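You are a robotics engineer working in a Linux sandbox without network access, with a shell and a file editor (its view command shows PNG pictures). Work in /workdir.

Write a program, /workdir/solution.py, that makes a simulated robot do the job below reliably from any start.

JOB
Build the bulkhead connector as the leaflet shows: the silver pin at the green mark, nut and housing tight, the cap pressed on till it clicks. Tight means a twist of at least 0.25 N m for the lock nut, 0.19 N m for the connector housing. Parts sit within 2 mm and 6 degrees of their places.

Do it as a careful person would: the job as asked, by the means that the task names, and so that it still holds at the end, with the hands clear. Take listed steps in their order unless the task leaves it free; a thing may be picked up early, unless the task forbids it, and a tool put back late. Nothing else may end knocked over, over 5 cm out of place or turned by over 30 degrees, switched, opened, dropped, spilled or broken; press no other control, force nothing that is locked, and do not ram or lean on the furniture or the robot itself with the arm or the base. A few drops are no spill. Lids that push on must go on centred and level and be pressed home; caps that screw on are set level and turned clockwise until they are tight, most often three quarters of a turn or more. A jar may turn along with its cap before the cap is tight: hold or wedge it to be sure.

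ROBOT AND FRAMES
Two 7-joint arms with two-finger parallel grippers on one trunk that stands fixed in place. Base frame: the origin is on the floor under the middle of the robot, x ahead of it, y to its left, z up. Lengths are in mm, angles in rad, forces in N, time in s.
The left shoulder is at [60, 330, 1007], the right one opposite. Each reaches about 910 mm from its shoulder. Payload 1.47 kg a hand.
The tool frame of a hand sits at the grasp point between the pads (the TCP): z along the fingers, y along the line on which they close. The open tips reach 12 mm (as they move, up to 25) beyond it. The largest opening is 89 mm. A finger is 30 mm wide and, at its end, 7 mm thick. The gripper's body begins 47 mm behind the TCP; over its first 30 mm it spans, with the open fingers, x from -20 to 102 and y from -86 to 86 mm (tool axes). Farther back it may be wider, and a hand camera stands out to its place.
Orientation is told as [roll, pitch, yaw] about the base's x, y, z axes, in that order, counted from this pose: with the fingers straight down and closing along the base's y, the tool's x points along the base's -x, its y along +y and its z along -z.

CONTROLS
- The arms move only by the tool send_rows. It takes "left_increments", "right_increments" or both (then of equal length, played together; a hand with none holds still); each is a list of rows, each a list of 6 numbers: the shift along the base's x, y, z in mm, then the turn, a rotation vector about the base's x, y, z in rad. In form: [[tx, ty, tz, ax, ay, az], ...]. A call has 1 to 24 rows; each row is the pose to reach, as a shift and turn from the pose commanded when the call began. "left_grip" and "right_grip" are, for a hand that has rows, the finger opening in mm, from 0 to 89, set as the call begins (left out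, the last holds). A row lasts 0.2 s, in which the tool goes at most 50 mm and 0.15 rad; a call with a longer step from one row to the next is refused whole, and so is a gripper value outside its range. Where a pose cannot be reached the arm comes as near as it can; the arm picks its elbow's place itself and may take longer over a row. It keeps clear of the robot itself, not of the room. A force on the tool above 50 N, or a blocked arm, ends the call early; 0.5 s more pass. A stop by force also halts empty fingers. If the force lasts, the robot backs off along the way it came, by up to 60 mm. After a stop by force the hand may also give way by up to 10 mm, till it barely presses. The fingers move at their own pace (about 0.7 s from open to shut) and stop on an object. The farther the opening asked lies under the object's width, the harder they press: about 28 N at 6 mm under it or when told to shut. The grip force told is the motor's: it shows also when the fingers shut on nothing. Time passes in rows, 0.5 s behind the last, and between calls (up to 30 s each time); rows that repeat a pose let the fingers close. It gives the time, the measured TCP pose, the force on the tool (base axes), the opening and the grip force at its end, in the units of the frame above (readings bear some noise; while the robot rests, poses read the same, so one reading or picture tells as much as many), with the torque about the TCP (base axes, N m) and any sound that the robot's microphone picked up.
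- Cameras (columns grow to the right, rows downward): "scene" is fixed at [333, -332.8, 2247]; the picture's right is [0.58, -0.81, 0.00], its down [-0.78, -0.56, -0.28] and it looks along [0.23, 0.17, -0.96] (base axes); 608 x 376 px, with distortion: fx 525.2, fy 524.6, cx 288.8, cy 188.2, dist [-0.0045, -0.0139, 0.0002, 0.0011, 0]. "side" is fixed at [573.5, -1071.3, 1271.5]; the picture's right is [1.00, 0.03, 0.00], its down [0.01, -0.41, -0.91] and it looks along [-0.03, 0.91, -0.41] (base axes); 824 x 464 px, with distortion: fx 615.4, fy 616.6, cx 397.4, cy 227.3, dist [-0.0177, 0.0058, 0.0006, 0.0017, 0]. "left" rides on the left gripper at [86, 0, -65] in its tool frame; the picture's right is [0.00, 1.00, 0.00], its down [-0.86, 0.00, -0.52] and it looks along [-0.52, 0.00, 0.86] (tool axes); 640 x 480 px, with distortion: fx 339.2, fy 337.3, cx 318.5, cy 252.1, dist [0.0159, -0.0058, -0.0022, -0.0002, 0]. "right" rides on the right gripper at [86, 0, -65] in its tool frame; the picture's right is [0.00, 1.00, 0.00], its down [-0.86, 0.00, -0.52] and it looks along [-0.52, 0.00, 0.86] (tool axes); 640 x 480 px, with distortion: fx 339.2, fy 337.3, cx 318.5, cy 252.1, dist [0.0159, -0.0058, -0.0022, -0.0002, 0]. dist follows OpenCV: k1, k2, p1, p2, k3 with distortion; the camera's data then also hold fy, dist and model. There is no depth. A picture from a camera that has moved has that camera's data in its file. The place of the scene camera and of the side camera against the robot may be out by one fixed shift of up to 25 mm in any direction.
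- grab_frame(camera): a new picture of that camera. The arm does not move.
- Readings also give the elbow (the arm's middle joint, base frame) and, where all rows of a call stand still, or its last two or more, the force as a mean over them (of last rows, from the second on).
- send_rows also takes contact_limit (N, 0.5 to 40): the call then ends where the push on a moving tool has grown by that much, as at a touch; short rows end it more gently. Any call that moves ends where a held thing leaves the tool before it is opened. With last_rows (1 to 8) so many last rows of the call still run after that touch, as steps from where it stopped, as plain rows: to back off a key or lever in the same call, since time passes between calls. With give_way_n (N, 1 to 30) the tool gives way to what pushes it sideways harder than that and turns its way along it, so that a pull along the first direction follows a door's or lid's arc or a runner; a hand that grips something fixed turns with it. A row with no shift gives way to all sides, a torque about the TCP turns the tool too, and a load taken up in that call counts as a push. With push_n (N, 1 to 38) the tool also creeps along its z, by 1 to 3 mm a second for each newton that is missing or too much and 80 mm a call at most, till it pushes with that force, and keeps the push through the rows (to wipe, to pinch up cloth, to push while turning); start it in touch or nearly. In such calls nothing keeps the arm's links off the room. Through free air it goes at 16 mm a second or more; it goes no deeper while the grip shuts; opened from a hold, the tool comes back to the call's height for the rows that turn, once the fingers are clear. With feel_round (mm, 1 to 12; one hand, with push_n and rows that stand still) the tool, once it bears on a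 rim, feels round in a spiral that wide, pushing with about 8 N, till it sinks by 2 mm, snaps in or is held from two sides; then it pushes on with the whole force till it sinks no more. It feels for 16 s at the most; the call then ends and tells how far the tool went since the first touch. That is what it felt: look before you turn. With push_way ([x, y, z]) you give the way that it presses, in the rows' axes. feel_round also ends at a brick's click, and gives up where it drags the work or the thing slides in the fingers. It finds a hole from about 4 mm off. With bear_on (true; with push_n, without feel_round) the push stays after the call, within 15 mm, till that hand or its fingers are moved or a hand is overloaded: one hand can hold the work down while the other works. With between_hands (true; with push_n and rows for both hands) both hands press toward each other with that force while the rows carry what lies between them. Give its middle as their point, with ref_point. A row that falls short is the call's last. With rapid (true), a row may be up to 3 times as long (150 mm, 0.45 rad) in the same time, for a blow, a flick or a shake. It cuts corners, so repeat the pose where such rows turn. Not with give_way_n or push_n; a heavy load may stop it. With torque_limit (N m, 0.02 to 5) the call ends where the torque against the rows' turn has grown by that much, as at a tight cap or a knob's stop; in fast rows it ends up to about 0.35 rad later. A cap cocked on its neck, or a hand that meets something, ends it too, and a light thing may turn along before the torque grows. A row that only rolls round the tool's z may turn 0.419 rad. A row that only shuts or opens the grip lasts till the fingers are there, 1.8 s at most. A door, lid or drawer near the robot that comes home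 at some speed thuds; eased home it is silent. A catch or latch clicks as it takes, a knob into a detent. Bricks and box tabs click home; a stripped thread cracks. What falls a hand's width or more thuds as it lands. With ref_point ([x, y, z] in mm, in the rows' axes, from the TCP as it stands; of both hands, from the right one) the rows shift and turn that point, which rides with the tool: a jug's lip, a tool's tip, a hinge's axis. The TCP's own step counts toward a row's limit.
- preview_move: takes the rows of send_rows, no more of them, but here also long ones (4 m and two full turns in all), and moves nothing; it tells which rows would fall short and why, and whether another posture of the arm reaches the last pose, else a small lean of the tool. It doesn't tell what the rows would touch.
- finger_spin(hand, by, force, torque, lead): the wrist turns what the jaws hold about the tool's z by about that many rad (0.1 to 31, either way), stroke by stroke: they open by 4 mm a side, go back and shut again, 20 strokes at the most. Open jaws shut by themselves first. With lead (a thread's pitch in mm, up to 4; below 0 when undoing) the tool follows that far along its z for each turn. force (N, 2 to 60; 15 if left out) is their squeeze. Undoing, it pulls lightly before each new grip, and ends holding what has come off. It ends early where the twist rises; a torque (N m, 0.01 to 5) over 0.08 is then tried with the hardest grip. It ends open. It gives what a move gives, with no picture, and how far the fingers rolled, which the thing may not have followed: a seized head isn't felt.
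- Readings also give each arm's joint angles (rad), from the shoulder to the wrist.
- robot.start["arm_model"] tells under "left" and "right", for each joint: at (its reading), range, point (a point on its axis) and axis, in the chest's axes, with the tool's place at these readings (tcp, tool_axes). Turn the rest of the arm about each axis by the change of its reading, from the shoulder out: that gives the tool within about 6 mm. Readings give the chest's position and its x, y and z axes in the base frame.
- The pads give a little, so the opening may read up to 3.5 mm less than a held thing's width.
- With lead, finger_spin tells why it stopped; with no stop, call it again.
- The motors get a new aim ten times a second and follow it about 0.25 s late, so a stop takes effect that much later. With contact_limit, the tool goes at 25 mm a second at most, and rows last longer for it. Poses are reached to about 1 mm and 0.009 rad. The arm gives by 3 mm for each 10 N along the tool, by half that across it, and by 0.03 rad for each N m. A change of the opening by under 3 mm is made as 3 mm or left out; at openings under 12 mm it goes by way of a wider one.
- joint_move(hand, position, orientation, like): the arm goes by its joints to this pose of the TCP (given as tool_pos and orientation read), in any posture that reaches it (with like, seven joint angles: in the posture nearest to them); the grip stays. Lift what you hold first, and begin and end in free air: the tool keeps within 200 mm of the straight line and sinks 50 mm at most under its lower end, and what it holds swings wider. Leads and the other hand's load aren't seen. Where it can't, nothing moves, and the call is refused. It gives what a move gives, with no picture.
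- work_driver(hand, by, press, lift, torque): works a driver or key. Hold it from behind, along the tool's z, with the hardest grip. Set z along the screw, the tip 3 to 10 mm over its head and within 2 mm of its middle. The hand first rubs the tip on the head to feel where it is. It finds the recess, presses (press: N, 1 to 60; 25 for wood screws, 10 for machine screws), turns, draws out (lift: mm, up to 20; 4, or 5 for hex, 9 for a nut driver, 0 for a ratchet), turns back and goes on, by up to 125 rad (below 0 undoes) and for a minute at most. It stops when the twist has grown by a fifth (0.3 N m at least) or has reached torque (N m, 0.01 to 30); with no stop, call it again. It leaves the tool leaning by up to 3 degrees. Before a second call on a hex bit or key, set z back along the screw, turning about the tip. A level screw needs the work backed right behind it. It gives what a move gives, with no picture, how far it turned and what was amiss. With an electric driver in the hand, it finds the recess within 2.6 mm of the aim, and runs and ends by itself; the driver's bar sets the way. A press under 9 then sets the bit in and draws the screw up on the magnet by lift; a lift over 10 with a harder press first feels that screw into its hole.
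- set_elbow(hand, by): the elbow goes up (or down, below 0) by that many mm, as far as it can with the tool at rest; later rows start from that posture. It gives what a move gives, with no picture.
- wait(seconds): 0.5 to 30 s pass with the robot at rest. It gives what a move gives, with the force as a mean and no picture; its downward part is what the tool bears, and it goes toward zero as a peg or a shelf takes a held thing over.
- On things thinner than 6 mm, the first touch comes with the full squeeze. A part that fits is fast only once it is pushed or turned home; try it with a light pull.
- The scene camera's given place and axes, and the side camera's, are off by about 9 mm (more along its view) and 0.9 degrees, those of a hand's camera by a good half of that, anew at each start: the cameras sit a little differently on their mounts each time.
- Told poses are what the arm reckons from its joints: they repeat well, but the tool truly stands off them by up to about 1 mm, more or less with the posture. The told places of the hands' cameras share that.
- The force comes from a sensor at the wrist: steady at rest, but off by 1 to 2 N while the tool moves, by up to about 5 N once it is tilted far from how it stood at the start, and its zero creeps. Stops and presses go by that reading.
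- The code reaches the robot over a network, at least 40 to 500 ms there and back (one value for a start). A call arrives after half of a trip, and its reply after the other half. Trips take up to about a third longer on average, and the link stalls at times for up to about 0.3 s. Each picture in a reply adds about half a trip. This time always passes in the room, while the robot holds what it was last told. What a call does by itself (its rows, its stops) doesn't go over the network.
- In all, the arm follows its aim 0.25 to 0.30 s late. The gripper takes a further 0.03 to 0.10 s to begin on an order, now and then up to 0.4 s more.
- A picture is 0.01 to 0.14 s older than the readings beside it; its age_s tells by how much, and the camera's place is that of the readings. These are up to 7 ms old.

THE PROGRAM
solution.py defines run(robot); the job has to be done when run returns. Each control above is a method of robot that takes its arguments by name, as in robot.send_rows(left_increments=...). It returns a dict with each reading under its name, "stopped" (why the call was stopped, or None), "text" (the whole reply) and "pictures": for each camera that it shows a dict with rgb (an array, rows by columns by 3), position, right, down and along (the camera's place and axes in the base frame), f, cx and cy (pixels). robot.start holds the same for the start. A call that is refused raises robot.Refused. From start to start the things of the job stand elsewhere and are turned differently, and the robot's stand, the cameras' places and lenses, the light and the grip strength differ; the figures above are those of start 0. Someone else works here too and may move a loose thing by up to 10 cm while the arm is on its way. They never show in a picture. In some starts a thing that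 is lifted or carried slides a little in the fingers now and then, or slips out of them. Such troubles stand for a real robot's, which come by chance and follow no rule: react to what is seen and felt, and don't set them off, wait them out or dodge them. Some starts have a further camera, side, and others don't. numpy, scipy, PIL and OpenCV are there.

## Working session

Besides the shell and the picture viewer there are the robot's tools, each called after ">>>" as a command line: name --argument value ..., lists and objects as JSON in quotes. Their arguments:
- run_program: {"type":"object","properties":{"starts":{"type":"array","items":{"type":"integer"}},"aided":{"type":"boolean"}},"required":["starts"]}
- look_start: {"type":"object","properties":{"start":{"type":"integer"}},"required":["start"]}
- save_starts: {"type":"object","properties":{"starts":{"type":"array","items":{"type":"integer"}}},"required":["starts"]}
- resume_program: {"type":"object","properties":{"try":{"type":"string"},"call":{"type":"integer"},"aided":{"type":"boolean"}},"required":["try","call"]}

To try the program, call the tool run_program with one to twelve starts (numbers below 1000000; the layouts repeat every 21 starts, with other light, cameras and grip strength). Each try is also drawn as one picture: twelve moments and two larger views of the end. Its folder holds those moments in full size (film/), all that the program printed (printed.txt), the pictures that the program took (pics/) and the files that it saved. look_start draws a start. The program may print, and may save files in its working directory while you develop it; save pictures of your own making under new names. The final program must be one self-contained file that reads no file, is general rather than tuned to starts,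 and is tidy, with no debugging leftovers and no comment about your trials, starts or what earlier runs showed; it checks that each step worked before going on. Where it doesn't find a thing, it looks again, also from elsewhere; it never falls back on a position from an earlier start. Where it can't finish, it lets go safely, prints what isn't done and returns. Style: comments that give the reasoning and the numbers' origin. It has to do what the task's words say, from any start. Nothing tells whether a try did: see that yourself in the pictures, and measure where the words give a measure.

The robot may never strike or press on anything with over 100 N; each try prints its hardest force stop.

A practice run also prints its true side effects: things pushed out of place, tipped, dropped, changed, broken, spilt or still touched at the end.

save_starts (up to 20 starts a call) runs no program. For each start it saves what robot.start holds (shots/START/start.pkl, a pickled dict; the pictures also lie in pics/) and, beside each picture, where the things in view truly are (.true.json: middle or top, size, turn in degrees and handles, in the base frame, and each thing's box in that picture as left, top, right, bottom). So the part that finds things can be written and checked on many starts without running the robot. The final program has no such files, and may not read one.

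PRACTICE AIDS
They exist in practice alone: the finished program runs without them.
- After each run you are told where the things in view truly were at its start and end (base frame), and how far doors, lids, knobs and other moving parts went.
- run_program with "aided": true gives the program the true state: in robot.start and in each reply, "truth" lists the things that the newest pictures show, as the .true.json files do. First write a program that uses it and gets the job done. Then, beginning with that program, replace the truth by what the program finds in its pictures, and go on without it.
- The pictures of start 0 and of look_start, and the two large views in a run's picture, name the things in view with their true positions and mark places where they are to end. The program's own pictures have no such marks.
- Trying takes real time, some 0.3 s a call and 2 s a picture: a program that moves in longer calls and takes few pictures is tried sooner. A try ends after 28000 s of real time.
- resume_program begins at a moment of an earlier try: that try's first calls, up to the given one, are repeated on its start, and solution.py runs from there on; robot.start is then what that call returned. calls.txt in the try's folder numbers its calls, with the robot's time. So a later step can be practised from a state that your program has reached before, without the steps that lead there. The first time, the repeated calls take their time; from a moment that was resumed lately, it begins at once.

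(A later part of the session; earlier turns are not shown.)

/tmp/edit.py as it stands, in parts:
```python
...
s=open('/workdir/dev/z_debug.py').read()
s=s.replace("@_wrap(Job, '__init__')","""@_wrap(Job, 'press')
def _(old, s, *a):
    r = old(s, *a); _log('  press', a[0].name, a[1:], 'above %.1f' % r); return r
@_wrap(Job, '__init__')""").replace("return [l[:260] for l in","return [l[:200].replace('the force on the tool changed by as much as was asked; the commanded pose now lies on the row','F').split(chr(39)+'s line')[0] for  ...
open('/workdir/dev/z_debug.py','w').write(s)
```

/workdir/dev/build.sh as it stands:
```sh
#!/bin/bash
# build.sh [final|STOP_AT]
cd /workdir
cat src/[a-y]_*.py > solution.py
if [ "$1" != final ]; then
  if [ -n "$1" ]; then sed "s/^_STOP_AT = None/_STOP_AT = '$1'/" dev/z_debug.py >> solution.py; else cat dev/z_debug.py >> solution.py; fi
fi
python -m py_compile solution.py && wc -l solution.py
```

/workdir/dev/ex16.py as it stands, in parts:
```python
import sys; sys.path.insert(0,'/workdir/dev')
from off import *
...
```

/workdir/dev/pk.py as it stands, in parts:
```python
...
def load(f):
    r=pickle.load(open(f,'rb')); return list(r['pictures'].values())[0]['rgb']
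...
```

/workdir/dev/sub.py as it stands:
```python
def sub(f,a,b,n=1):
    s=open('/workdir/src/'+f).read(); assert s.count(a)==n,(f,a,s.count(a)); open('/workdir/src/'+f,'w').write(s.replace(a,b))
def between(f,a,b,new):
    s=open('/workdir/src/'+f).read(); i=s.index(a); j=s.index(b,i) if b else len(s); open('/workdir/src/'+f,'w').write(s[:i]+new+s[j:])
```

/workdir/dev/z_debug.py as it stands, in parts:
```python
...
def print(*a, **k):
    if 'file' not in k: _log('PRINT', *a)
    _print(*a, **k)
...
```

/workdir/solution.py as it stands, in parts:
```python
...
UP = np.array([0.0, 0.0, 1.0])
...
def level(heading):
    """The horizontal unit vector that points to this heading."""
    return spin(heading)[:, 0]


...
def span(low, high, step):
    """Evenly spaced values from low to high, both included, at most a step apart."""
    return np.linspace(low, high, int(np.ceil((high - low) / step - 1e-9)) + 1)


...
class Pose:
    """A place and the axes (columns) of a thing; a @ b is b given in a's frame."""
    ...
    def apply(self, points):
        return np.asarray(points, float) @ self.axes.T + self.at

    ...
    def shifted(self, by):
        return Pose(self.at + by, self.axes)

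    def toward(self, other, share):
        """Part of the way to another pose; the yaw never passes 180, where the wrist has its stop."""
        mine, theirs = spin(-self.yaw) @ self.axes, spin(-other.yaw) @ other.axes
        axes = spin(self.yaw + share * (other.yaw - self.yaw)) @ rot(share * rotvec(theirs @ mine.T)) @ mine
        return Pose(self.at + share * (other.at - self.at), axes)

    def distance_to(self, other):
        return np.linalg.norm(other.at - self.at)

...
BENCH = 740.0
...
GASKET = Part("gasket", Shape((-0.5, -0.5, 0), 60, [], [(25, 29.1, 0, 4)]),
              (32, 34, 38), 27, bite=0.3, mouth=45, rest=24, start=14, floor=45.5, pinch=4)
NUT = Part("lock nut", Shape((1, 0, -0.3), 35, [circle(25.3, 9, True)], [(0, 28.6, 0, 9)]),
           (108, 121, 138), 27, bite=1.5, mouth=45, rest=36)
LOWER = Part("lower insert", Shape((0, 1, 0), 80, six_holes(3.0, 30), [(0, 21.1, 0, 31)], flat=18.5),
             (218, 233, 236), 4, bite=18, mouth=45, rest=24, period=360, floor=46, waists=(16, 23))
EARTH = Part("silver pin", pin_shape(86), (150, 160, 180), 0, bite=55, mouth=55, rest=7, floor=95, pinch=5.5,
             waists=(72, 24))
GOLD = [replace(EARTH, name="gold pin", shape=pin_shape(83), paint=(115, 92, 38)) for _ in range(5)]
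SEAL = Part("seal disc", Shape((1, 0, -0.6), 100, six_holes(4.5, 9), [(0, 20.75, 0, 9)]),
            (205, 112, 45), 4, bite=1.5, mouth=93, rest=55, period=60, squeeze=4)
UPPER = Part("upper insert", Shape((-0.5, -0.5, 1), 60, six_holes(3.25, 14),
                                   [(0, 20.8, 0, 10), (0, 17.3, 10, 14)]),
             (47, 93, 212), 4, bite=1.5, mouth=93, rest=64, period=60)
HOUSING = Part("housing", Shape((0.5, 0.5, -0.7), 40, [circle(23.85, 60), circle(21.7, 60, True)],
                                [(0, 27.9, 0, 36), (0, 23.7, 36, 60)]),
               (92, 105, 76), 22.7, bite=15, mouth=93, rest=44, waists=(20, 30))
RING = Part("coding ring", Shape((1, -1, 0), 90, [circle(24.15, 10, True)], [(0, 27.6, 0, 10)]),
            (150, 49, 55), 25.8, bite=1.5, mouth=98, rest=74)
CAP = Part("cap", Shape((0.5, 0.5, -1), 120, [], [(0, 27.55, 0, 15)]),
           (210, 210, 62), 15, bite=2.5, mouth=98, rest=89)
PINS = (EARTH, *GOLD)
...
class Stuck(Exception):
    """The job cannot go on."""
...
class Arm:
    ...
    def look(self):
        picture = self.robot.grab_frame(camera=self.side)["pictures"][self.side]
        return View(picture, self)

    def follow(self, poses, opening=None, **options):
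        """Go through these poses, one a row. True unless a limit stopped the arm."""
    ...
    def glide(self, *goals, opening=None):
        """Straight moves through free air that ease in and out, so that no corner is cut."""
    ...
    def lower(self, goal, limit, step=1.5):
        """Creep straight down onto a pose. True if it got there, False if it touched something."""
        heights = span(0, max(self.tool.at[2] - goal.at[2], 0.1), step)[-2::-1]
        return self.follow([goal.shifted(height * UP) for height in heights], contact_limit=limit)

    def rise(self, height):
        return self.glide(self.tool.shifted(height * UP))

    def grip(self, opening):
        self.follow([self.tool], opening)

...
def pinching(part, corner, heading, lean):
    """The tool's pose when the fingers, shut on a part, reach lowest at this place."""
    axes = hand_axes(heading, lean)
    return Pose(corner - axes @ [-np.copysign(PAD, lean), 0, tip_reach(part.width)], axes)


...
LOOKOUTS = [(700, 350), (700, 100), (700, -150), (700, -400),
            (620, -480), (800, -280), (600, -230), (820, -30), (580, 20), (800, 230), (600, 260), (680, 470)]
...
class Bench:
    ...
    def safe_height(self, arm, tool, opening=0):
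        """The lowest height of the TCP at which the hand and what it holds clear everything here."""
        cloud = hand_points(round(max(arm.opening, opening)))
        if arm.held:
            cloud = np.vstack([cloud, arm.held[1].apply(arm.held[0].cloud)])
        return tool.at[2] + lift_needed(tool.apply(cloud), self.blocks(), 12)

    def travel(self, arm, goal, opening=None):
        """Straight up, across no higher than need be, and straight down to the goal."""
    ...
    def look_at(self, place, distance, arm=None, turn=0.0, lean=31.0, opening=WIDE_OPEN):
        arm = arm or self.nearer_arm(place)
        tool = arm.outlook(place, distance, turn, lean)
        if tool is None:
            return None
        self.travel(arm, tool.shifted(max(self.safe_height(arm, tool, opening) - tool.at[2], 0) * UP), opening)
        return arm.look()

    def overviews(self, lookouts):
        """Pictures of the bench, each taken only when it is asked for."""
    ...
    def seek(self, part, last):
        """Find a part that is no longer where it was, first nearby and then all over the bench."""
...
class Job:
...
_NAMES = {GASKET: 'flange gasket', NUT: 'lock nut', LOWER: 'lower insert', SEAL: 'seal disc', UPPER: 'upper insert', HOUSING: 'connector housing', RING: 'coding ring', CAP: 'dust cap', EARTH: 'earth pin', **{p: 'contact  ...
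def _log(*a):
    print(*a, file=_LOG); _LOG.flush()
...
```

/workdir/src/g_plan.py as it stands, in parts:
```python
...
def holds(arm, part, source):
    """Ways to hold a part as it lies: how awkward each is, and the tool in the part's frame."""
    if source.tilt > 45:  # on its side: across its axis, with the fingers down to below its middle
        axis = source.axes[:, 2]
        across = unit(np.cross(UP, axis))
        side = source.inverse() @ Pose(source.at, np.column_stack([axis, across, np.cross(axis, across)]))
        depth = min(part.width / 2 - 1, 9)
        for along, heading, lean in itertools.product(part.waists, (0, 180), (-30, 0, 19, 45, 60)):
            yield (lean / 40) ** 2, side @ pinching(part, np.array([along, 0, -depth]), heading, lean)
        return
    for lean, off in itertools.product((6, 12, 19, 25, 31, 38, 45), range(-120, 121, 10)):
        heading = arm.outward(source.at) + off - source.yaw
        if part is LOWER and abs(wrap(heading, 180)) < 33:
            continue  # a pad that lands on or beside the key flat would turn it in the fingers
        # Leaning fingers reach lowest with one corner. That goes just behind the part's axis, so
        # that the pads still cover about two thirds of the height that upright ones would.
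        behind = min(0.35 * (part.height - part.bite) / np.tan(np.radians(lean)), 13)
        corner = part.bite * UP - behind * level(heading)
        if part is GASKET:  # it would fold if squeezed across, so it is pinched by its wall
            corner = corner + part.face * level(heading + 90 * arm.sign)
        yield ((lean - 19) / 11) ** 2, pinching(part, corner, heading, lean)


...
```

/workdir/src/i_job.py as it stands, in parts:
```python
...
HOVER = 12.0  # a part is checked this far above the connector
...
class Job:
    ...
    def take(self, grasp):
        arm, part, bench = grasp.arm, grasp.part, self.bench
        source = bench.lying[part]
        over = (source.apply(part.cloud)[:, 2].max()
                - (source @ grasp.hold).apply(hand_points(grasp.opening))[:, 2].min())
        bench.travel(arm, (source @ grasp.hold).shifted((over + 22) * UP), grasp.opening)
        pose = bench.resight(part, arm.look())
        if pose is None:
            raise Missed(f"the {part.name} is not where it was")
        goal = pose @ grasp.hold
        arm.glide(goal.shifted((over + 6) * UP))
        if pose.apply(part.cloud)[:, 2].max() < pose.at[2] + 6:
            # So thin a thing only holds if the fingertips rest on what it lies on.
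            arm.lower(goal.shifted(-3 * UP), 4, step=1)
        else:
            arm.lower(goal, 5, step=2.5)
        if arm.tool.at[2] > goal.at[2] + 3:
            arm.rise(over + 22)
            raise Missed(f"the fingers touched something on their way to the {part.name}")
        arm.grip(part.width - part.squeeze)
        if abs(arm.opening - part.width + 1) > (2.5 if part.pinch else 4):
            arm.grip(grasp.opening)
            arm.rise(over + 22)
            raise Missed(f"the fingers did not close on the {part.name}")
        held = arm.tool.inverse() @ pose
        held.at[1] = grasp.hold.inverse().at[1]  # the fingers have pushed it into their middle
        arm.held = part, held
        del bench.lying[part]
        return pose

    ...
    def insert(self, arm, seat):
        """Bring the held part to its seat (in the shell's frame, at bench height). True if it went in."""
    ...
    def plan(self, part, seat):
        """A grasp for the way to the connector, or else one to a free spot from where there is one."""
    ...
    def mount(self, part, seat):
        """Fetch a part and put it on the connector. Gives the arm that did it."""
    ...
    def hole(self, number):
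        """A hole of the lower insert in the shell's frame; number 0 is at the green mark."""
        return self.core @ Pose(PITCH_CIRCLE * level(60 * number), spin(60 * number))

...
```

```bash
cd /workdir && for r in runs/027*; do echo $r; grep -E "unwind|calib" $r/log.txt; sed -n '/STEP gasket/,/STEP nut/p' $r/log.txt | grep -vE "look|anchor|resight" | cut -c1-190; done; python - <<'E'
import pickle,glob
for f in sorted(glob.glob('runs/027_start19/v*.pkl')):
    d=pickle.load(open(f,'rb')); st=d['state']; h=list(d['pictures'])[0]
    print(f[-26:-4],h,st[h+'_tool_pos'],st[h+'_joint angles'])
E
```

```text
runs/027_start15
  unwind True left [649.9 470.3 979.9] [-0.262, 0.326, 0.016, 1.632, 0.047, 1.014, -0.269] 
  unwind True right [ 650.4 -469.6  980.3] [-0.267, 0.328, 0.026, 1.628, 0.038, 1.018, -0.26] 
  calib left [-9.2 -2.   6.7] [0.17, 0.29, -0.21] [665.   51.5 740. ] yaw 0.2 tilt 0.0
  calib right [3.1 4.2 1.6] [0.2, 0.34, 0.42] [664.8  50.2 740. ] yaw 0.1 tilt 0.0
STEP gasket call 36 cpu 16
 take gasket left h-30 lean 19 -> h-25 lean 19 gap 4 [666.3 223.2 754. ] yaw -0.0 tilt 0.0 to [664.8  50.2 785.2] spare 167 131
    l lower t101 n14 [682.  244.6 782.2] e [0.2 0.2 2.8] h-30 F [-0.4  0.5  0.4] Mz 0.0 w 12.2 0.1 ['stopped in row 14 (left hand): F']
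    l grip t102 n1 [682.  244.6 782.2] e [0. 0. 0.] h-30 F [0.  0.3 0.3] Mz -0.01 w 3.8 25.2 
  inhand gasket moved [-0.1 -0.1  1.3] [ 0.5 -0.3  0.8] [0.7, 0.66] | before err [-0.1  1.2 -0.2] dyaw 0.0 truetilt 0 | after err [-0.2  1.2  1.1] dyaw 0.0 truetilt 0
    l lower t112 n8 [678.6  75.  813.8] e [0.2 0.4 0.2] h-25 F [-0.2  0.3  0.2] Mz 0.0 w 3.8 25.8 
    l grip t112 n1 [678.7  75.  814. ] e [0.1 0.  0.2] h-25 F [-0.2  0.4  0.3] Mz -0.01 w 14.0 0.1 
    l lower t126 n15 [664.5  51.3 790.5] e [0.2 0.1 2.6] h65 F [-1.   0.7  3.5] Mz 0.0 w 53.9 0.7 
    l press t128 n8 [665.   51.1 790. ] e [ 0.5 -0.2 -0.5] h65 F [-2.9  1.9 10.3] Mz 0.0 w 55.3 3.3 
    l glide t130 n7 [663.8  51.5 826.8] e [-1.2  0.4 -7.2] h65 F [0.  0.2 0.1] Mz 0.0 w 61.9 0.1 
  press gasket (10, 90) above 0.1
    l lower t140 n15 [664.3  50.9 790.2] e [ 0.  -0.3  2.3] h-25 F [-1.   0.5  3.3] Mz 0.03 w 54.2 0.7 
    l press t142 n8 [665.2  50.7 789.8] e [ 0.9 -0.2 -0.4] h-24 F [-3.6  2.6 10.3] Mz 0.03 w 54.9 2.3 
    l glide t144 n7 [664.   51.3 827.5] e [-1.2  0.6 -6.3] h-24 F [0.  0.1 0.2] Mz 0.0 w 61.9 0.0 
  press gasket (10, 0) above -0.1
STEP nut call 61 cpu 17
runs/027_start19
  unwind True left [650.3 470.1 979.8] [-0.258, 0.326, 0.014, 1.634, 0.04, 1.012, -0.257] 
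  unwind True right [ 649.6 -469.6  979.5] [-0.316, 0.326, 0.08, 1.634, 0.023, 1.014, -0.251] 
  calib left [ 4.   2.1 -1.8] [-0.08, -0.08, 0.01] [664.7  99.5 740. ] yaw -0.1 tilt 0.0
  calib right [ 2.2  1.8 -1.4] [-0.1, 0.47, -0.5] [665.  100.1 740. ] yaw 0.1 tilt 0.0
STEP gasket call 36 cpu 15
 take gasket left h-26 lean 19 -> h-21 lean 19 gap 4 [665.5 269.5 754. ] yaw -0.0 tilt 0.0 to [665.  100.1 785.2] spare 174 150
    l lower t103 n14 [678.9 292.1 782.5] e [ 0.1 -0.1  3.1] h-26 F [0.1 0.6 0.7] Mz -0.01 w 12.7 0.0 ['stopped in row 13 (left hand): F']
    l grip t104 n1 [678.8 292.1 782.4] e [-0.1  0.  -0.1] h-26 F [0.2 0.4 0.6] Mz 0.0 w 3.9 22.7 
  inhand gasket moved [-0.3 -1.1  1.2] [-1.1 -0.9  4.9] [0.58, 0.56] | before err [ 1.  -0.2 -0.2] dyaw 0.0 truetilt 2 | after err [ 0.3 -1.   1. ] dyaw 0.0 truetilt 2
  inhand gasket moved [-0.  -0.1 -0. ] [ 0.1 -0.4  0.3] [0.61, 0.61] | before err [-0.7 -1.2  1.1] dyaw 0.0 truetilt 0 | after err [-0.8 -1.3  1. ] dyaw 0.0 truetilt 0
    l lower t116 n8 [679.4 122.3 813.3] e [ 0.2 -0.3 -0.3] h-27 F [0.4 0.3 0.6] Mz -0.01 w 3.9 22.5 
    l grip t117 n1 [679.5 122.3 813.3] e [0.1 0.  0. ] h-27 F [0.4 0.7 0.4] Mz -0.02 w 14.0 0.1 
    l lower t130 n15 [665.   98.8 789.9] e [ 1.1 -0.5  2. ] h69 F [-1.5  0.8  4.2] Mz 0.0 w 54.1 0.8 
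    l press t133 n8 [665.4  98.7 789.5] e [ 0.4 -0.1 -0.4] h69 F [-3.1  1.1 10.3] Mz 0.02 w 55.1 2.9 
    l glide t135 n7 [663.7  99.  827.1] e [-1.7  0.3 -6.4] h69 F [-0.1  0.2 -0.3] Mz 0.0 w 62.4 0.0 
  press gasket (10, 90) above -0.4
    l lower t145 n15 [664.8  98.9 790. ] e [ 0.9 -0.4  2.1] h-21 F [-0.5  0.5  3.4] Mz 0.02 w 54.3 0.1 
    l press t148 n8 [666.3  98.3 789.5] e [ 1.5 -0.6 -0.5] h-21 F [-2.5  1.2  9.3] Mz 0.02 w 54.3 1.8 
    l glide t150 n7 [664.3  99.  826.8] e [-2.   0.7 -6.7] h-21 F [ 0.4  0.4 -0.2] Mz 0.01 w 62.4 0.1 
  press gasket (10, 0) above -0.4
STEP nut call 63 cpu 16
runs/027_start20
  unwind True left [649.4 470.6 979.9] [-0.22, 0.323, -0.035, 1.635, 0.066, 1.012, -0.281] 
  unwind True right [ 650.4 -470.   979.7] [-0.304, 0.325, 0.068, 1.635, 0.024, 1.011, -0.255] 
  calib left [-1.8  3.3  0.2] [0.36, 0.42, 0.06] [665.3 -99.6 740. ] yaw -0.0 tilt 0.0
  calib right [ 2.1 -1.5 -5.2] [0.08, -0.13, 0.12] [665.  -99.6 740. ] yaw -0.0 tilt 0.0
STEP gasket call 36 cpu 15
 take gasket left h-23 lean 19 -> h-35 lean 19 gap 4 [666.4  70.7 754. ] yaw -0.0 tilt 0.0 to [665.  -99.6 785.2] spare 138 56
    l lower t108 n14 [678.   94.2 782.7] e [0.3 0.3 3.3] h-23 F [-0.7 -0.6  0.2] Mz 0.04 w 13.3 0.1 ['stopped in row 14 (left hand): F']
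    l grip t109 n1 [678.   94.1 782.8] e [ 0.  -0.1  0.1] h-23 F [-1.  -0.8  0.3] Mz 0.05 w 3.5 25.9 
    l glide t114 n10 [683.5 -77.2 826.2] e [0.7 1.9 0.4] h-35 F [-0.4 -0.4 -0.2] Mz 0.02 w 0.0 20.3 ['stopped in row 9 (left hand): the held thing left the tool; the commanded pose is now th
 take gasket left h-26 lean 19 -> h-35 lean 19 gap 4 [680.1  28.  754. ] yaw -0.0 tilt 0.0 to [665.  -99.6 785.2] spare 108 56
 take gasket left h-27 lean 19 -> h-35 lean 19 gap 4 [679.7  16.1 754. ] yaw 0.0 tilt 0.0 to [665.  -99.6 785.2] spare 103 56
 take gasket left h-26 lean 19 -> h-35 lean 19 gap 4 [679.4  27.4 754. ] yaw 0.0 tilt 0.0 to [665.  -99.6 785.2] spare 108 56
 take gasket left h-27 lean 19 -> h-35 lean 19 gap 4 [680.   16.3 754. ] yaw 0.0 tilt 0.0 to [665.  -99.6 785.2] spare 103 56
 take gasket left h-26 lean 19 -> h-35 lean 19 gap 4 [679.3  28.4 754. ] yaw 0.0 tilt 0.0 to [665.  -99.6 785.2] spare 109 56
 take gasket left h-27 lean 19 -> h-35 lean 19 gap 4 [679.8  16.1 754. ] yaw -0.0 tilt 0.0 to [665.  -99.6 785.2] spare 103 56
 take gasket left h-26 lean 19 -> h-35 lean 19 gap 4 [679.7  28.2 754. ] yaw 0.0 tilt 0.0 to [665.  -99.6 785.2] spare 108 56
 take gasket left h-27 lean 19 -> h-35 lean 19 gap 4 [680.1  16.1 754. ] yaw 0.0 tilt 0.0 to [665.  -99.6 785.2] spare 103 56
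 take gasket left h-26 lean 19 -> h-35 lean 19 gap 4 [679.9  27.4 754. ] yaw 0.0 tilt 0.0 to [665.  -99.6 785.2] spare 108 56
PRINT Stopped: the gasket could not be fitted. Not done: gasket, lock nut, lower insert, pins, seal disc, upper insert, housing, coding ring, cap.
END call 96 cpu 25
19/v001_survey_look_at left [660.6, 349.6, 1040.4] [-0.131, 0.052, 0.096, 1.983, 0.03, 0.565, -0.063]
19/v002_survey_look_at left [659.7, 100.4, 1039.9] [0.201, 0.218, 0.237, 1.756, -0.407, 0.709, 0.663]
19/v003_survey_look_at right [661.2, -150.7, 1040.8] [0.11, 0.161, 0.234, 1.833, -0.339, 0.667, 0.552]
19/v004_survey_look_at right [660.6, -400.2, 1040.0] [-0.194, 0.066, 0.065, 1.967, 0.112, 0.571, -0.211]
19/v005_survey_look_at left [670.1, 191.3, 893.7] [0.08, 0.358, 0.148, 1.965, -0.124, 0.396, 0.094]
19/v006_survey_look_at left [649.2, 86.2, 880.8] [0.668, 0.602, -0.209, 1.527, -0.319, 0.963, 1.536]
19/v007_survey_look_at left [683.0, 94.3, 890.1] [0.243, 0.703, 0.175, 1.288, -0.124, 1.091, 0.058]
19/v008_survey_look_at left [663.4, 122.8, 880.5] [-0.253, 0.684, 0.621, 1.532, -0.009, 0.937, -1.335]
19/v009_survey_look_at left [608.3, 31.4, 893.8] [0.3, 0.354, 0.202, 1.983, -0.154, 0.374, 0.101]
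19/v010_survey_look_at right [594.0, 155.2, 897.5] [0.52, 0.668, 0.279, 1.484, -0.288, 0.59, 0.176]
19/v011_survey_look_at right [676.3, 56.0, 876.6] [0.033, 1.147, 0.827, 0.899, -0.161, 1.162, -1.368]
19/v012_survey_look_at right [665.5, 99.2, 894.2] [0.466, 0.918, 0.29, 0.979, -0.267, 1.044, 0.105]
19/v013_survey_look_at right [627.1, 126.0, 877.8] [0.946, 1.018, -0.22, 0.885, -0.429, 1.199, 1.592]
19/v014_survey_look_at right [694.1, 13.5, 896.6] [0.281, 0.665, 0.274, 1.496, -0.288, 0.574, 0.173]
19/v015_survey_look_at right [656.4, -84.9, 890.8] [0.169, 0.553, 0.274, 1.574, -0.188, 0.867, 0.117]
art19/v016_gasket_take left [679.6, 292.4, 808.4] [-0.113, 0.541, 0.164, 1.904, 0.136, 0.403, -0.548]
t19/v017_gasket_insert left [676.9, 124.0, 825.4] [0.288, 0.574, 0.035, 1.794, -0.01, 0.442, -0.049]
t19/v018_gasket_insert left [679.1, 123.2, 824.7] [0.26, 0.59, 0.065, 1.763, -0.019, 0.476, -0.131]
```

```bash
cd /workdir && cat > dev/x_gasket.py <<'E'

def _exp(s):
    b = s.bench; arm = b.arms[0]; home = b.lying[GASKET].at.copy()
    def truth():
        arm.look(); t = [t for t in _T['now'] if t['name'] == 'flange gasket']; return t[0] if t else None
    for lean, behind, dz in _TRIALS:
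        def tool(c, dz=0): return pinching(GASKET, np.r_[c[:2], 754 + dz] - behind * level(-25) + 27 * level(65), -25, lean)
        b.travel(arm, tool(home, 25), 13); t = truth()
        if not t or t['tilt'] > 6 or np.hypot(*(np.array(t['centre']) - home)[:2]) > 9: _log('X lost', t); return
        c = np.array(t['centre']); arm.glide(tool(c, 7)); arm.lower(tool(c, -3), 4, step=1); z0 = arm.tool.at[2] - tool(c).at[2]
        arm.follow([arm.tool.shifted(dz * UP)] * 2); f = arm.force[2]; arm.grip(-3); z1 = arm.tool.at[2] - tool(c).at[2]; w0 = arm.opening; f1 = arm.force[2]
        arm.glide(tool(c, 8)); arm.glide(*[tool(c + [d, 0, 0], 8) for d in (6, -6, 6, -6, 0)]); arm.follow([arm.tool] * 15); t = truth()
        _log('X lean', lean, 'behind', behind, 'dz', dz, 'touch %.1f grip %.1f F %.1f %.1f' % (z0, z1, f, f1), 'w', w0, arm.opening, 'tilt', t['tilt'], np.array(t['centre']) - c)
        c2 = home + c - np.array(t['centre']) if arm.opening > 2 else c
        arm.glide(tool(c2, 6)); arm.lower(tool(c2, 0.5), 4, step=1); arm.grip(13); arm.rise(15)
    raise Stuck('done')
_TRIALS = [(l, b, dz) for dz in (-1, 0, .5, 1) for l, b in ((19, 3.8), (19, 1), (12, 3), (28, 1), (12, 6))]
Job.gasket = _exp
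E
dev/build.sh && cat dev/x_gasket.py >> solution.py
```

```text
1462 solution.py
```

>>> run_program --starts '[20,19]' --aided true

```text
start 20: the program ran to its end; ended at 624 s after 328 calls; force stops 0; side effects: none; picture: runs/028_start20/film.png
truly, at the start (base frame, mm): flange gasket middle [665.0, 70.0, 756.0], turned -90.0 degrees; lower insert middle [894.0, 84.0, 755.0], turned -4.0 degrees; earth pin middle [685.0, -285.0, 787.0], turned -90.0 degrees; contact pin middle [685.0, -321.0, 785.0], turned -90.0 degrees; contact pin middle [645.0, -249.0, 785.0], turned -90.0 degrees; contact pin middle [645.0, -285.0, 785.0], turned -90.0 degrees; contact pin middle [645.0, -321.0, 785.0], turned -90.0 degrees; contact pin middle [685.0, -249.0, 785.0], turned -90.0 degrees; seal disc middle [790.0, -43.0, 744.0], turned 123.0 degrees; upper insert middle [748.0, 260.0, 747.0], turned -128.0 degrees; coding ring middle [567.0, -203.0, 745.0], turned 12.0 degrees; lock nut middle [590.0, 171.0, 745.0], turned 28.0 degrees; connector housing middle [783.0, -229.0, 770.0], turned -66.0 degrees; dust cap middle [729.0, -392.0, 747.0], turned -49.0 degrees; connector shell middle [665.0, -100.0, 763.0], turned -90.0 degrees
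truly, at the end (base frame, mm): flange gasket middle [661.0, 73.0, 756.0], turned -95.0 degrees; lower insert middle [894.0, 84.0, 755.0], turned -4.0 degrees; earth pin middle [685.0, -285.0, 787.0], turned -90.0 degrees; contact pin middle [685.0, -321.0, 785.0], turned -90.0 degrees; contact pin middle [645.0, -249.0, 785.0], turned -90.0 degrees; contact pin middle [645.0, -285.0, 785.0], turned -90.0 degrees; contact pin middle [645.0, -321.0, 785.0], turned -90.0 degrees; contact pin middle [685.0, -249.0, 785.0], turned -90.0 degrees; seal disc middle [790.0, -43.0, 744.0], turned 123.0 degrees; upper insert middle [748.0, 260.0, 747.0], turned -128.0 degrees; coding ring middle [567.0, -203.0, 745.0], turned 12.0 degrees; lock nut middle [590.0, 171.0, 745.0], turned 28.0 degrees; connector housing middle [783.0, -229.0, 770.0], turned -66.0 degrees; dust cap middle [729.0, -392.0, 747.0], turned -49.0 degrees; connector leaflet middle [966.0, -218.0, 873.0], turned -90.0 degrees; connector shell middle [665.0, -100.0, 763.0], turned -90.0 degrees
Stopped: done. Not done: gasket, lock nut, lower insert, pins, seal disc, upper insert, housing, coding ring, cap.

start 19: the program ran to its end; ended at 599 s after 330 calls; force stops 0; side effects: none; picture: runs/028_start19/film.png
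truly, at the start (base frame, mm): flange gasket middle [665.0, 270.0, 756.0], turned -90.0 degrees; lower insert middle [803.0, 274.0, 755.0], turned -130.0 degrees; earth pin middle [685.0, -85.0, 787.0], turned -90.0 degrees; contact pin middle [685.0, -121.0, 785.0], turned -90.0 degrees; contact pin middle [645.0, -49.0, 785.0], turned -90.0 degrees; contact pin middle [645.0, -85.0, 785.0], turned -90.0 degrees; contact pin middle [645.0, -121.0, 785.0], turned -90.0 degrees; contact pin middle [685.0, -49.0, 785.0], turned -90.0 degrees; seal disc middle [723.0, 396.0, 744.0], turned 143.0 degrees; upper insert middle [566.0, 265.0, 747.0], turned -149.0 degrees; coding ring middle [577.0, 36.0, 745.0], turned -8.0 degrees; lock nut middle [612.0, 398.0, 745.0], turned 76.0 degrees; connector housing middle [804.0, 20.0, 770.0], turned -73.0 degrees; dust cap middle [830.0, -136.0, 747.0], turned 7.0 degrees; connector shell middle [665.0, 100.0, 763.0], turned -90.0 degrees
truly, at the end (base frame, mm): flange gasket middle [659.0, 281.0, 756.0], turned -142.0 degrees; lower insert middle [803.0, 274.0, 755.0], turned -130.0 degrees; earth pin middle [685.0, -85.0, 787.0], turned -90.0 degrees; contact pin middle [685.0, -121.0, 785.0], turned -90.0 degrees; contact pin middle [645.0, -49.0, 785.0], turned -90.0 degrees; contact pin middle [645.0, -85.0, 785.0], turned -90.0 degrees; contact pin middle [645.0, -121.0, 785.0], turned -90.0 degrees; contact pin middle [685.0, -49.0, 785.0], turned -90.0 degrees; seal disc middle [723.0, 396.0, 744.0], turned 143.0 degrees; upper insert middle [566.0, 265.0, 747.0], turned -149.0 degrees; coding ring middle [577.0, 36.0, 745.0], turned -8.0 degrees; lock nut middle [612.0, 398.0, 745.0], turned 76.0 degrees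; connector housing middle [804.0, 20.0, 770.0], turned -73.0 degrees; dust cap middle [830.0, -136.0, 747.0], turned 7.0 degrees; connector shell middle [665.0, 100.0, 763.0], turned -90.0 degrees; harness clip middle [1029.0, -446.0, 752.0], turned -20.0 degrees
Stopped: done. Not done: gasket, lock nut, lower insert, pins, seal disc, upper insert, housing, coding ring, cap.
```

```bash
cd /workdir && grep -h "^X" runs/028*/log.txt | cut -c1-150
```

```text
X lean 19 behind 3.8 dz -1 touch 0.5 grip -0.7 F 2.6 0.6 w 4.4 4.4 tilt 3 [ 1.  0. 10.]
X lean 19 behind 1 dz -1 touch 0.8 grip -0.1 F 2.8 1.9 w 3.9 3.9 tilt 3 [0. 0. 9.]
X lean 12 behind 3 dz -1 touch 0.7 grip 0.7 F 2.4 2.9 w 3.9 3.9 tilt 0 [0. 0. 7.]
X lean 28 behind 1 dz -1 touch 0.7 grip -0.5 F 3.2 1.6 w 3.9 3.9 tilt 2 [0. 0. 9.]
X lean 12 behind 6 dz -1 touch -0.6 grip -0.2 F 2.9 3.3 w 4.4 3.9 tilt 4 [0. 0. 7.]
X lean 19 behind 3.8 dz 0 touch -0.1 grip 0.0 F 1.4 0.7 w 3.9 3.9 tilt 1 [0. 1. 8.]
X lean 19 behind 1 dz 0 touch 0.6 grip 0.5 F 1.4 1.1 w 3.9 3.9 tilt 2 [0. 0. 8.]
X lean 12 behind 3 dz 0 touch 0.8 grip 1.0 F 0.7 1.1 w 3.9 3.9 tilt 1 [0. 0. 8.]
X lean 28 behind 1 dz 0 touch 0.6 grip 0.6 F 1.2 0.7 w 3.9 3.9 tilt 1 [0. 1. 8.]
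X lean 12 behind 6 dz 0 touch 0.6 grip 0.9 F 0.9 1.0 w 3.9 3.6 tilt 2 [-3.  0.  6.]
X lean 19 behind 3.8 dz 0.5 touch 0.3 grip 0.7 F 0.7 1.3 w 3.6 3.6 tilt 4 [-2.  1.  6.]
X lean 19 behind 1 dz 0.5 touch 0.5 grip 0.9 F 0.9 0.9 w 3.6 0.0 tilt 0 [-7. -1.  0.]
X lean 12 behind 3 dz 0.5 touch 0.7 grip 1.0 F 0.5 1.0 w 4.4 4.4 tilt 4 [-1.  0.  8.]
X lean 28 behind 1 dz 0.5 touch 0.5 grip 0.9 F 1.2 0.6 w 3.9 3.9 tilt 1 [-1. -1.  7.]
X lean 12 behind 6 dz 0.5 touch -0.2 grip 0.5 F 0.3 0.9 w 4.7 3.9 tilt 6 [-4.  2.  6.]
X lean 19 behind 3.8 dz 1 touch 0.5 grip 1.6 F 0.5 0.4 w 3.9 3.9 tilt 0 [0. 1. 6.]
X lean 19 behind 1 dz 1 touch 0.7 grip 1.8 F 0.5 0.4 w 3.9 3.9 tilt 1 [-1.  0.  7.]
X lean 12 behind 3 dz 1 touch 0.8 grip 1.9 F 0.4 -0.1 w 3.9 3.9 tilt 1 [0. 0. 7.]
X lean 28 behind 1 dz 1 touch 0.6 grip 1.5 F 0.5 0.2 w 3.9 3.9 tilt 1 [-1.  0.  7.]
X lean 12 behind 6 dz 1 touch 0.2 grip 1.7 F 0.3 1.2 w 3.6 0.0 tilt 0 [-6. 10.  0.]
X lean 19 behind 3.8 dz -1 touch 0.5 grip -0.3 F 1.7 0.7 w 3.9 3.9 tilt 4 [ 0. -1. 10.]
X lean 19 behind 1 dz -1 touch 0.3 grip -1.0 F 1.8 -0.4 w 3.9 3.9 tilt 4 [ 2. -1. 10.]
X lean 12 behind 3 dz -1 touch 0.5 grip 0.2 F 1.9 2.2 w 3.9 3.9 tilt 1 [ 1. -2.  7.]
X lean 28 behind 1 dz -1 touch 0.3 grip -0.6 F 1.7 0.6 w 3.9 3.9 tilt 5 [-1. -1. 10.]
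X lean 12 behind 6 dz -1 touch -0.5 grip -1.3 F 3.8 3.7 w 5.1 3.9 tilt 6 [ 0. -1.  7.]
X lean 19 behind 3.8 dz 0 touch -0.4 grip -1.6 F 2.9 2.0 w 3.9 3.9 tilt 1 [ 0. -1.  9.]
X lean 19 behind 1 dz 0 touch 0.3 grip 0.3 F -0.3 -0.3 w 3.9 3.9 tilt 1 [-1.  0.  9.]
X lean 12 behind 3 dz 0 touch 0.7 grip 0.8 F 0.4 0.5 w 3.9 3.9 tilt 2 [0. 0. 7.]
X lean 28 behind 1 dz 0 touch 0.4 grip 0.3 F -0.4 -0.8 w 3.9 3.9 tilt 3 [ 0. -1.  8.]
X lean 12 behind 6 dz 0 touch -0.3 grip 0.5 F 0.2 1.4 w 3.9 3.9 tilt 4 [-1.  0.  8.]
X lean 19 behind 3.8 dz 0.5 touch 0.5 grip 0.4 F 0.4 -0.1 w 3.9 3.9 tilt 2 [ 0. -1.  8.]
X lean 19 behind 1 dz 0.5 touch 0.3 grip 0.3 F 0.0 -0.3 w 3.9 3.9 tilt 0 [0. 0. 8.]
X lean 12 behind 3 dz 0.5 touch 0.4 grip 1.0 F 0.4 0.1 w 3.9 3.9 tilt 2 [0. 0. 7.]
X lean 28 behind 1 dz 0.5 touch 0.5 grip 0.4 F -0.4 -0.9 w 3.9 3.9 tilt 1 [-1.  0.  8.]
X lean 12 behind 6 dz 0.5 touch -0.0 grip 0.5 F 0.1 0.7 w 3.9 3.9 tilt 3 [-1.  0.  7.]
X lean 19 behind 3.8 dz 1 touch 0.2 grip 1.6 F 0.0 0.1 w 3.9 3.9 tilt 1 [-2.  0.  5.]
X lean 19 behind 1 dz 1 touch 0.6 grip 1.4 F -0.2 -0.1 w 3.9 3.9 tilt 1 [-1.  0.  7.]
X lean 12 behind 3 dz 1 touch 0.5 grip 1.6 F -0.2 -0.2 w 3.9 3.5 tilt 1 [ 0. -1.  6.]
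X lean 28 behind 1 dz 1 touch 0.5 grip 1.6 F -0.5 -0.4 w 3.9 3.9 tilt 1 [-1. -1.  7.]
X lean 12 behind 6 dz 1 touch -0.1 grip 1.2 F 0.0 0.5 w 3.5 0.0 tilt 0 [-5.  1.  0.]
```

```bash
cd /workdir && cat > /tmp/e.py <<'E'
import sys; sys.path.insert(0,'/workdir/dev')
from sub import *
sub('i_job.py','''            # So thin a thing only holds if the fingertips rest on what it lies on.
            arm.lower(goal.shifted(-3 * UP), 4, step=1)
''','''            # So thin a thing is squeezed out again unless the fingertips bear on what it lies on.
            arm.lower(goal.shifted(-3 * UP), 4, step=1)
            arm.follow([arm.tool.shifted(-UP)] * 2)
''')
sub('g_plan.py','''        # Leaning fingers reach''','''        if part is GASKET and lean < 19:
            continue  # only the corner of a finger fits into its curve
        # Leaning fingers reach''')
E
python /tmp/e.py && cat > dev/x_drop.py <<'E'

def _exp(s):
    b = s.bench; rng = np.random.default_rng(int(abs(b.arms[0].mount.at[0]) * 1e4))
    order = [GOLD[0], LOWER, EARTH, HOUSING, GOLD[4], GASKET, GOLD[2], [SEAL, NUT, RING, CAP, UPPER][rng.integers(5)], GOLD[3]]
    for k, part in enumerate(order):
        _T['step'] = 'd%d' % k
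        try:
            src = b.lying[part]; mid = (src.at + b.shell.at) / 2
            outs = sorted(LOOKOUTS[:4], key=lambda p: abs(p[1] - mid[1]))[:3]; outs.sort(key=lambda p: p[1])
            _T['step'] = 'd%dref' % k; list(b.overviews(outs)); before = [t for t in _T['now'] if t['name'] == _NAMES[part]]
            _T['step'] = 'd%dtake' % k
            seat = s.hole(0) if part in PINS else s.core if part.period else Pose(np.zeros(3))
            for _ in range(3):
                grasp, home = s.plan(part, seat)
                try: s.take(grasp); break
                except Missed: b.seek(part, grasp.arm.tool.at)
            arm = grasp.arm; goal = Pose(np.r_[grasp.target.at[:2], BENCH + b.built + HOVER], grasp.target.axes) @ grasp.hold
            height = max(b.safe_height(arm, arm.tool.toward(goal, sh)) for sh in span(0, 1, .05))
            others = [p.apply([0, 0, 41]) for q, p in b.lying.items() if q.name == part.name]
            if rng.random() < .55:
                h = (height - arm.tool.at[2]) * rng.uniform(.6, 1); arm.rise(h - 8); share = 0
                arm.follow([arm.tool.shifted(z * UP) for z in (4, 7, 8, 8)], arm.opening + 12)
            else:
                arm.rise(height - arm.tool.at[2]); goal.at[2] = max(goal.at[2], height); share = rng.uniform(.1, .9); a = arm.tool; n = int(a.distance_to(goal) / 22 + abs(a.yaw - goal.yaw) / 7) + 2
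                rows = [a.toward(goal, x) for x in span(0, 1, 1 / n)[1:]]; cut = max(int(share * len(rows)), 1)
                arm.follow(rows[:cut]); arm.follow(rows[cut:cut + 3] + rows[cut:cut + 3][-1:], arm.opening + 12)
            last = arm.tool.at; arm.held = None; arm.rise(40); arm.follow([arm.tool] * 10)
            _T['step'] = 'd%dnow' % k; ts = []
            for v in b.overviews(outs): ts += [t for t in _T['now'] if t['name'] == _NAMES[part] and all(np.linalg.norm(o - t['centre']) > 8 for o in others + _T.get('old', []))]
            if not ts: _log('X', k, part.name, 'share %.1f' % share, last, 'GONE'); continue
            t = ts[-1]; c = np.array(t['centre']); _T.setdefault('old', []).append(c)
            _log('X', k, part.name, 'share %.1f' % share, 'from', last - b.shell.at, 'to', c - b.shell.at, 'moved %.0f' % np.hypot(*(c - last)[:2]), 'tilt', t['tilt'], 'yaw', t['yaw'])
            _pk.dump(dict(part=part.name, truth=t, last=last, lying=[(q.name, p.at, p.axes) for q, p in b.lying.items()], stand=(b.stand.at, b.stand.axes)), open('drop%d.pkl' % k, 'wb'))
            b.lying[part] = Pose(c - (part.height - (10 if t['tilt'] > 60 and part in PINS else part.height / 2)) * UP)
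            _T['step'] = 'd%dclose' % k
            for turn in (0, 55, -55): b.look_at(c, 180, turn=turn, lean=20)
        except Stuck as e: _log('X', k, part.name, 'stuck', e)
    raise Stuck('done')
Job.gasket = _exp
E
dev/build.sh && cat dev/x_drop.py >> solution.py
```

```text
1465 solution.py
```

>>> run_program --starts '[0,1,4,8,12]' --aided true

```text
start 0: the program ran to its end; ended at 728 s after 342 calls; force stops 0; side effects: none; picture: runs/029_start0/film.png
truly, at the start (base frame, mm): flange gasket middle [665.0, 170.0, 756.0], turned -90.0 degrees; lower insert middle [575.0, -86.0, 755.0], turned -26.0 degrees; earth pin middle [685.0, -185.0, 787.0], turned -90.0 degrees; contact pin middle [685.0, -221.0, 785.0], turned -90.0 degrees; contact pin middle [645.0, -149.0, 785.0], turned -90.0 degrees; contact pin middle [645.0, -185.0, 785.0], turned -90.0 degrees; contact pin middle [645.0, -221.0, 785.0], turned -90.0 degrees; contact pin middle [685.0, -149.0, 785.0], turned -90.0 degrees; seal disc middle [792.0, 49.0, 744.0], turned -162.0 degrees; upper insert middle [577.0, 45.0, 747.0], turned 46.0 degrees; coding ring middle [763.0, -415.0, 745.0], turned -46.0 degrees; lock nut middle [762.0, 369.0, 745.0], turned 20.0 degrees; connector housing middle [805.0, -127.0, 770.0], turned -54.0 degrees; dust cap middle [731.0, -304.0, 747.0], turned 42.0 degrees; connector shell middle [665.0, 0.0, 763.0], turned -90.0 degrees
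truly, at the end (base frame, mm): flange gasket middle [657.0, 87.0, 754.0], turned -93.0 degrees; lower insert middle [544.0, 2.0, 760.0], turned 150.0 degrees; earth pin middle [647.0, -93.0, 744.0], turned -121.0 degrees; contact pin middle [685.0, -221.0, 785.0], turned -63.0 degrees; contact pin middle [776.0, -6.0, 744.0], turned -149.0 degrees; contact pin middle [663.0, -80.0, 744.0], turned -95.0 degrees; contact pin middle [645.0, -221.0, 785.0], turned -90.0 degrees; contact pin middle [685.0, -149.0, 785.0], turned -90.0 degrees; seal disc middle [792.0, 49.0, 744.0], turned -162.0 degrees; upper insert middle [583.0, 34.0, 747.0], turned 42.0 degrees; coding ring middle [763.0, -415.0, 745.0], turned -46.0 degrees; lock nut middle [762.0, 369.0, 745.0], turned 20.0 degrees; connector housing middle [788.0, -112.0, 770.0], turned -47.0 degrees; dust cap middle [731.0, -304.0, 747.0], turned 42.0 degrees
Stopped: done. Not done: gasket, lock nut, lower insert, pins, seal disc, upper insert, housing, coding ring, cap.

start 1: the program ran to its end; ended at 740 s after 337 calls; force stops 0; side effects: none; picture: runs/029_start1/film.png
truly, at the start (base frame, mm): flange gasket middle [665.0, 170.0, 756.0], turned -90.0 degrees; lower insert middle [779.0, -163.0, 755.0], turned -126.0 degrees; earth pin middle [685.0, -185.0, 787.0], turned -90.0 degrees; contact pin middle [685.0, -221.0, 785.0], turned -90.0 degrees; contact pin middle [645.0, -149.0, 785.0], turned -90.0 degrees; contact pin middle [645.0, -185.0, 785.0], turned -90.0 degrees; contact pin middle [645.0, -221.0, 785.0], turned -90.0 degrees; contact pin middle [685.0, -149.0, 785.0], turned -90.0 degrees; seal disc middle [760.0, 288.0, 744.0], turned 100.0 degrees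; upper insert middle [550.0, 60.0, 747.0], turned -60.0 degrees; coding ring middle [548.0, -124.0, 745.0], turned -133.0 degrees; lock nut middle [633.0, 273.0, 745.0], turned -5.0 degrees; connector housing middle [844.0, -8.0, 770.0], turned -170.0 degrees; dust cap middle [676.0, -301.0, 747.0], turned -96.0 degrees; connector shell middle [665.0, 0.0, 763.0], turned -90.0 degrees
truly, at the end (base frame, mm): flange gasket middle [668.0, 104.0, 744.0], turned -92.0 degrees; lower insert middle [778.0, -153.0, 755.0], turned -125.0 degrees; earth pin middle [685.0, -185.0, 787.0], turned -95.0 degrees; contact pin middle [685.0, -221.0, 785.0], turned -90.0 degrees; contact pin middle [645.0, -149.0, 785.0], turned -107.0 degrees; contact pin middle [645.0, -185.0, 785.0], turned -83.0 degrees; contact pin middle [730.0, -167.0, 760.0], turned -112.0 degrees; contact pin middle [685.0, -149.0, 785.0], turned -90.0 degrees; seal disc middle [760.0, 288.0, 744.0], turned 100.0 degrees; upper insert middle [550.0, 60.0, 747.0], turned -60.0 degrees; coding ring middle [572.0, -100.0, 745.0], turned -129.0 degrees; lock nut middle [633.0, 273.0, 745.0], turned -5.0 degrees; connector housing middle [779.0, -5.0, 770.0], turned -157.0 degrees; dust cap middle [676.0, -301.0, 747.0], turned -96.0 degrees
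Stopped: done. Not done: gasket, lock nut, lower insert, pins, seal disc, upper insert, housing, coding ring, cap.

start 4: the program ran to its end; ended at 692 s after 333 calls; force stops 0; side effects: none; picture: runs/029_start4/film.png
truly, at the start (base frame, mm): flange gasket middle [660.0, 171.0, 756.0], turned -89.0 degrees; lower insert middle [773.0, 36.0, 755.0], turned 72.0 degrees; earth pin middle [685.0, -185.0, 787.0], turned -90.0 degrees; contact pin middle [685.0, -221.0, 785.0], turned -90.0 degrees; contact pin middle [645.0, -149.0, 785.0], turned -90.0 degrees; contact pin middle [645.0, -185.0, 785.0], turned -90.0 degrees; contact pin middle [645.0, -221.0, 785.0], turned -90.0 degrees; contact pin middle [685.0, -149.0, 785.0], turned -90.0 degrees; seal disc middle [593.0, 364.0, 744.0], turned -142.0 degrees; upper insert middle [770.0, 236.0, 747.0], turned 140.0 degrees; coding ring middle [565.0, -120.0, 745.0], turned 17.0 degrees; lock nut middle [574.0, 174.0, 745.0], turned -61.0 degrees; connector housing middle [775.0, -174.0, 770.0], turned 172.0 degrees; dust cap middle [610.0, -408.0, 747.0], turned -126.0 degrees; connector shell middle [665.0, 0.0, 763.0], turned -90.0 degrees
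truly, at the end (base frame, mm): flange gasket middle [660.0, 75.0, 759.0], turned -88.0 degrees; lower insert middle [831.0, 19.0, 760.0], turned 56.0 degrees; earth pin middle [671.0, -63.0, 803.0], turned -89.0 degrees; contact pin middle [685.0, -221.0, 785.0], turned -60.0 degrees; contact pin middle [649.0, -25.0, 784.0], turned 148.0 degrees; contact pin middle [645.0, -185.0, 785.0], turned -109.0 degrees; contact pin middle [655.0, -90.0, 757.0], turned -90.0 degrees; contact pin middle [685.0, -149.0, 785.0], turned -90.0 degrees; seal disc middle [593.0, 364.0, 744.0], turned -142.0 degrees; upper insert middle [707.0, 105.0, 747.0], turned 152.0 degrees; coding ring middle [565.0, -120.0, 745.0], turned 17.0 degrees; lock nut middle [574.0, 174.0, 745.0], turned -61.0 degrees; connector housing middle [782.0, -204.0, 770.0], turned 176.0 degrees; dust cap middle [610.0, -408.0, 747.0], turned -126.0 degrees
Stopped: done. Not done: gasket, lock nut, lower insert, pins, seal disc, upper insert, housing, coding ring, cap.

start 8: the program ran to its end; ended at 704 s after 337 calls; force stops 0; side effects: none; picture: runs/029_start8/film.png
truly, at the start (base frame, mm): flange gasket middle [665.0, 170.0, 756.0], turned -90.0 degrees; lower insert middle [560.0, 345.0, 755.0], turned -98.0 degrees; earth pin middle [685.0, -185.0, 787.0], turned -90.0 degrees; contact pin middle [685.0, -221.0, 785.0], turned -90.0 degrees; contact pin middle [645.0, -149.0, 785.0], turned -90.0 degrees; contact pin middle [645.0, -185.0, 785.0], turned -90.0 degrees; contact pin middle [645.0, -221.0, 785.0], turned -90.0 degrees; contact pin middle [685.0, -149.0, 785.0], turned -90.0 degrees; seal disc middle [564.0, 90.0, 744.0], turned -178.0 degrees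; upper insert middle [840.0, 25.0, 747.0], turned 83.0 degrees; coding ring middle [577.0, -81.0, 745.0], turned -98.0 degrees; lock nut middle [706.0, 313.0, 745.0], turned -79.0 degrees; connector housing middle [821.0, -57.0, 770.0], turned 112.0 degrees; dust cap middle [668.0, -361.0, 747.0], turned 81.0 degrees; connector shell middle [665.0, 0.0, 763.0], turned -90.0 degrees
truly, at the end (base frame, mm): flange gasket middle [664.0, 171.0, 756.0], turned -94.0 degrees; lower insert middle [514.0, 341.0, 760.0], turned 113.0 degrees; earth pin middle [713.0, -96.0, 744.0], turned 59.0 degrees; contact pin middle [685.0, -221.0, 785.0], turned -60.0 degrees; contact pin middle [645.0, -149.0, 785.0], turned -113.0 degrees; contact pin middle [721.0, -85.0, 748.0], turned -26.0 degrees; contact pin middle [645.0, -221.0, 785.0], turned -127.0 degrees; contact pin middle [685.0, -149.0, 785.0], turned -90.0 degrees; seal disc middle [591.0, 66.0, 744.0], turned 175.0 degrees; upper insert middle [840.0, 25.0, 747.0], turned 83.0 degrees; coding ring middle [577.0, -81.0, 745.0], turned -98.0 degrees; lock nut middle [706.0, 313.0, 745.0], turned -79.0 degrees; connector housing middle [820.0, -56.0, 770.0], turned 109.0 degrees; dust cap middle [668.0, -361.0, 747.0], turned 81.0 degrees
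Stopped: done. Not done: gasket, lock nut, lower insert, pins, seal disc, upper insert, housing, coding ring, cap.

start 12: the program ran to its end; ended at 705 s after 331 calls; force stops 0; side effects: none; picture: runs/029_start12/film.png
truly, at the start (base frame, mm): flange gasket middle [665.0, 170.0, 756.0], turned -90.0 degrees; lower insert middle [813.0, -228.0, 755.0], turned 54.0 degrees; earth pin middle [685.0, -185.0, 787.0], turned -90.0 degrees; contact pin middle [685.0, -221.0, 785.0], turned -90.0 degrees; contact pin middle [645.0, -149.0, 785.0], turned -90.0 degrees; contact pin middle [645.0, -185.0, 785.0], turned -90.0 degrees; contact pin middle [645.0, -221.0, 785.0], turned -90.0 degrees; contact pin middle [685.0, -149.0, 785.0], turned -90.0 degrees; seal disc middle [555.0, -52.0, 744.0], turned 155.0 degrees; upper insert middle [544.0, 123.0, 747.0], turned 76.0 degrees; coding ring middle [901.0, -323.0, 745.0], turned 43.0 degrees; lock nut middle [721.0, 285.0, 745.0], turned -73.0 degrees; connector housing middle [785.0, -65.0, 770.0], turned 95.0 degrees; dust cap middle [649.0, -303.0, 747.0], turned -103.0 degrees; connector shell middle [665.0, 0.0, 763.0], turned -90.0 degrees
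truly, at the end (base frame, mm): flange gasket middle [664.0, 171.0, 756.0], turned -95.0 degrees; lower insert middle [778.0, -180.0, 760.0], turned -6.0 degrees; earth pin middle [687.0, -185.0, 787.0], turned -90.0 degrees; contact pin middle [686.0, -222.0, 786.0], turned -90.0 degrees; contact pin middle [644.0, -148.0, 786.0], turned -90.0 degrees; contact pin middle [647.0, -98.0, 768.0], turned -84.0 degrees; contact pin middle [645.0, -221.0, 785.0], turned -90.0 degrees; contact pin middle [685.0, -149.0, 785.0], turned -79.0 degrees; seal disc middle [555.0, -52.0, 744.0], turned 155.0 degrees; upper insert middle [544.0, 126.0, 747.0], turned 78.0 degrees; coding ring middle [901.0, -323.0, 745.0], turned 43.0 degrees; lock nut middle [721.0, 285.0, 745.0], turned -73.0 degrees; connector housing middle [739.0, -36.0, 780.0], turned 114.0 degrees; dust cap middle [649.0, -303.0, 747.0], turned -103.0 degrees
Stopped: done. Not done: gasket, lock nut, lower insert, pins, seal disc, upper insert, housing, coding ring, cap.
```

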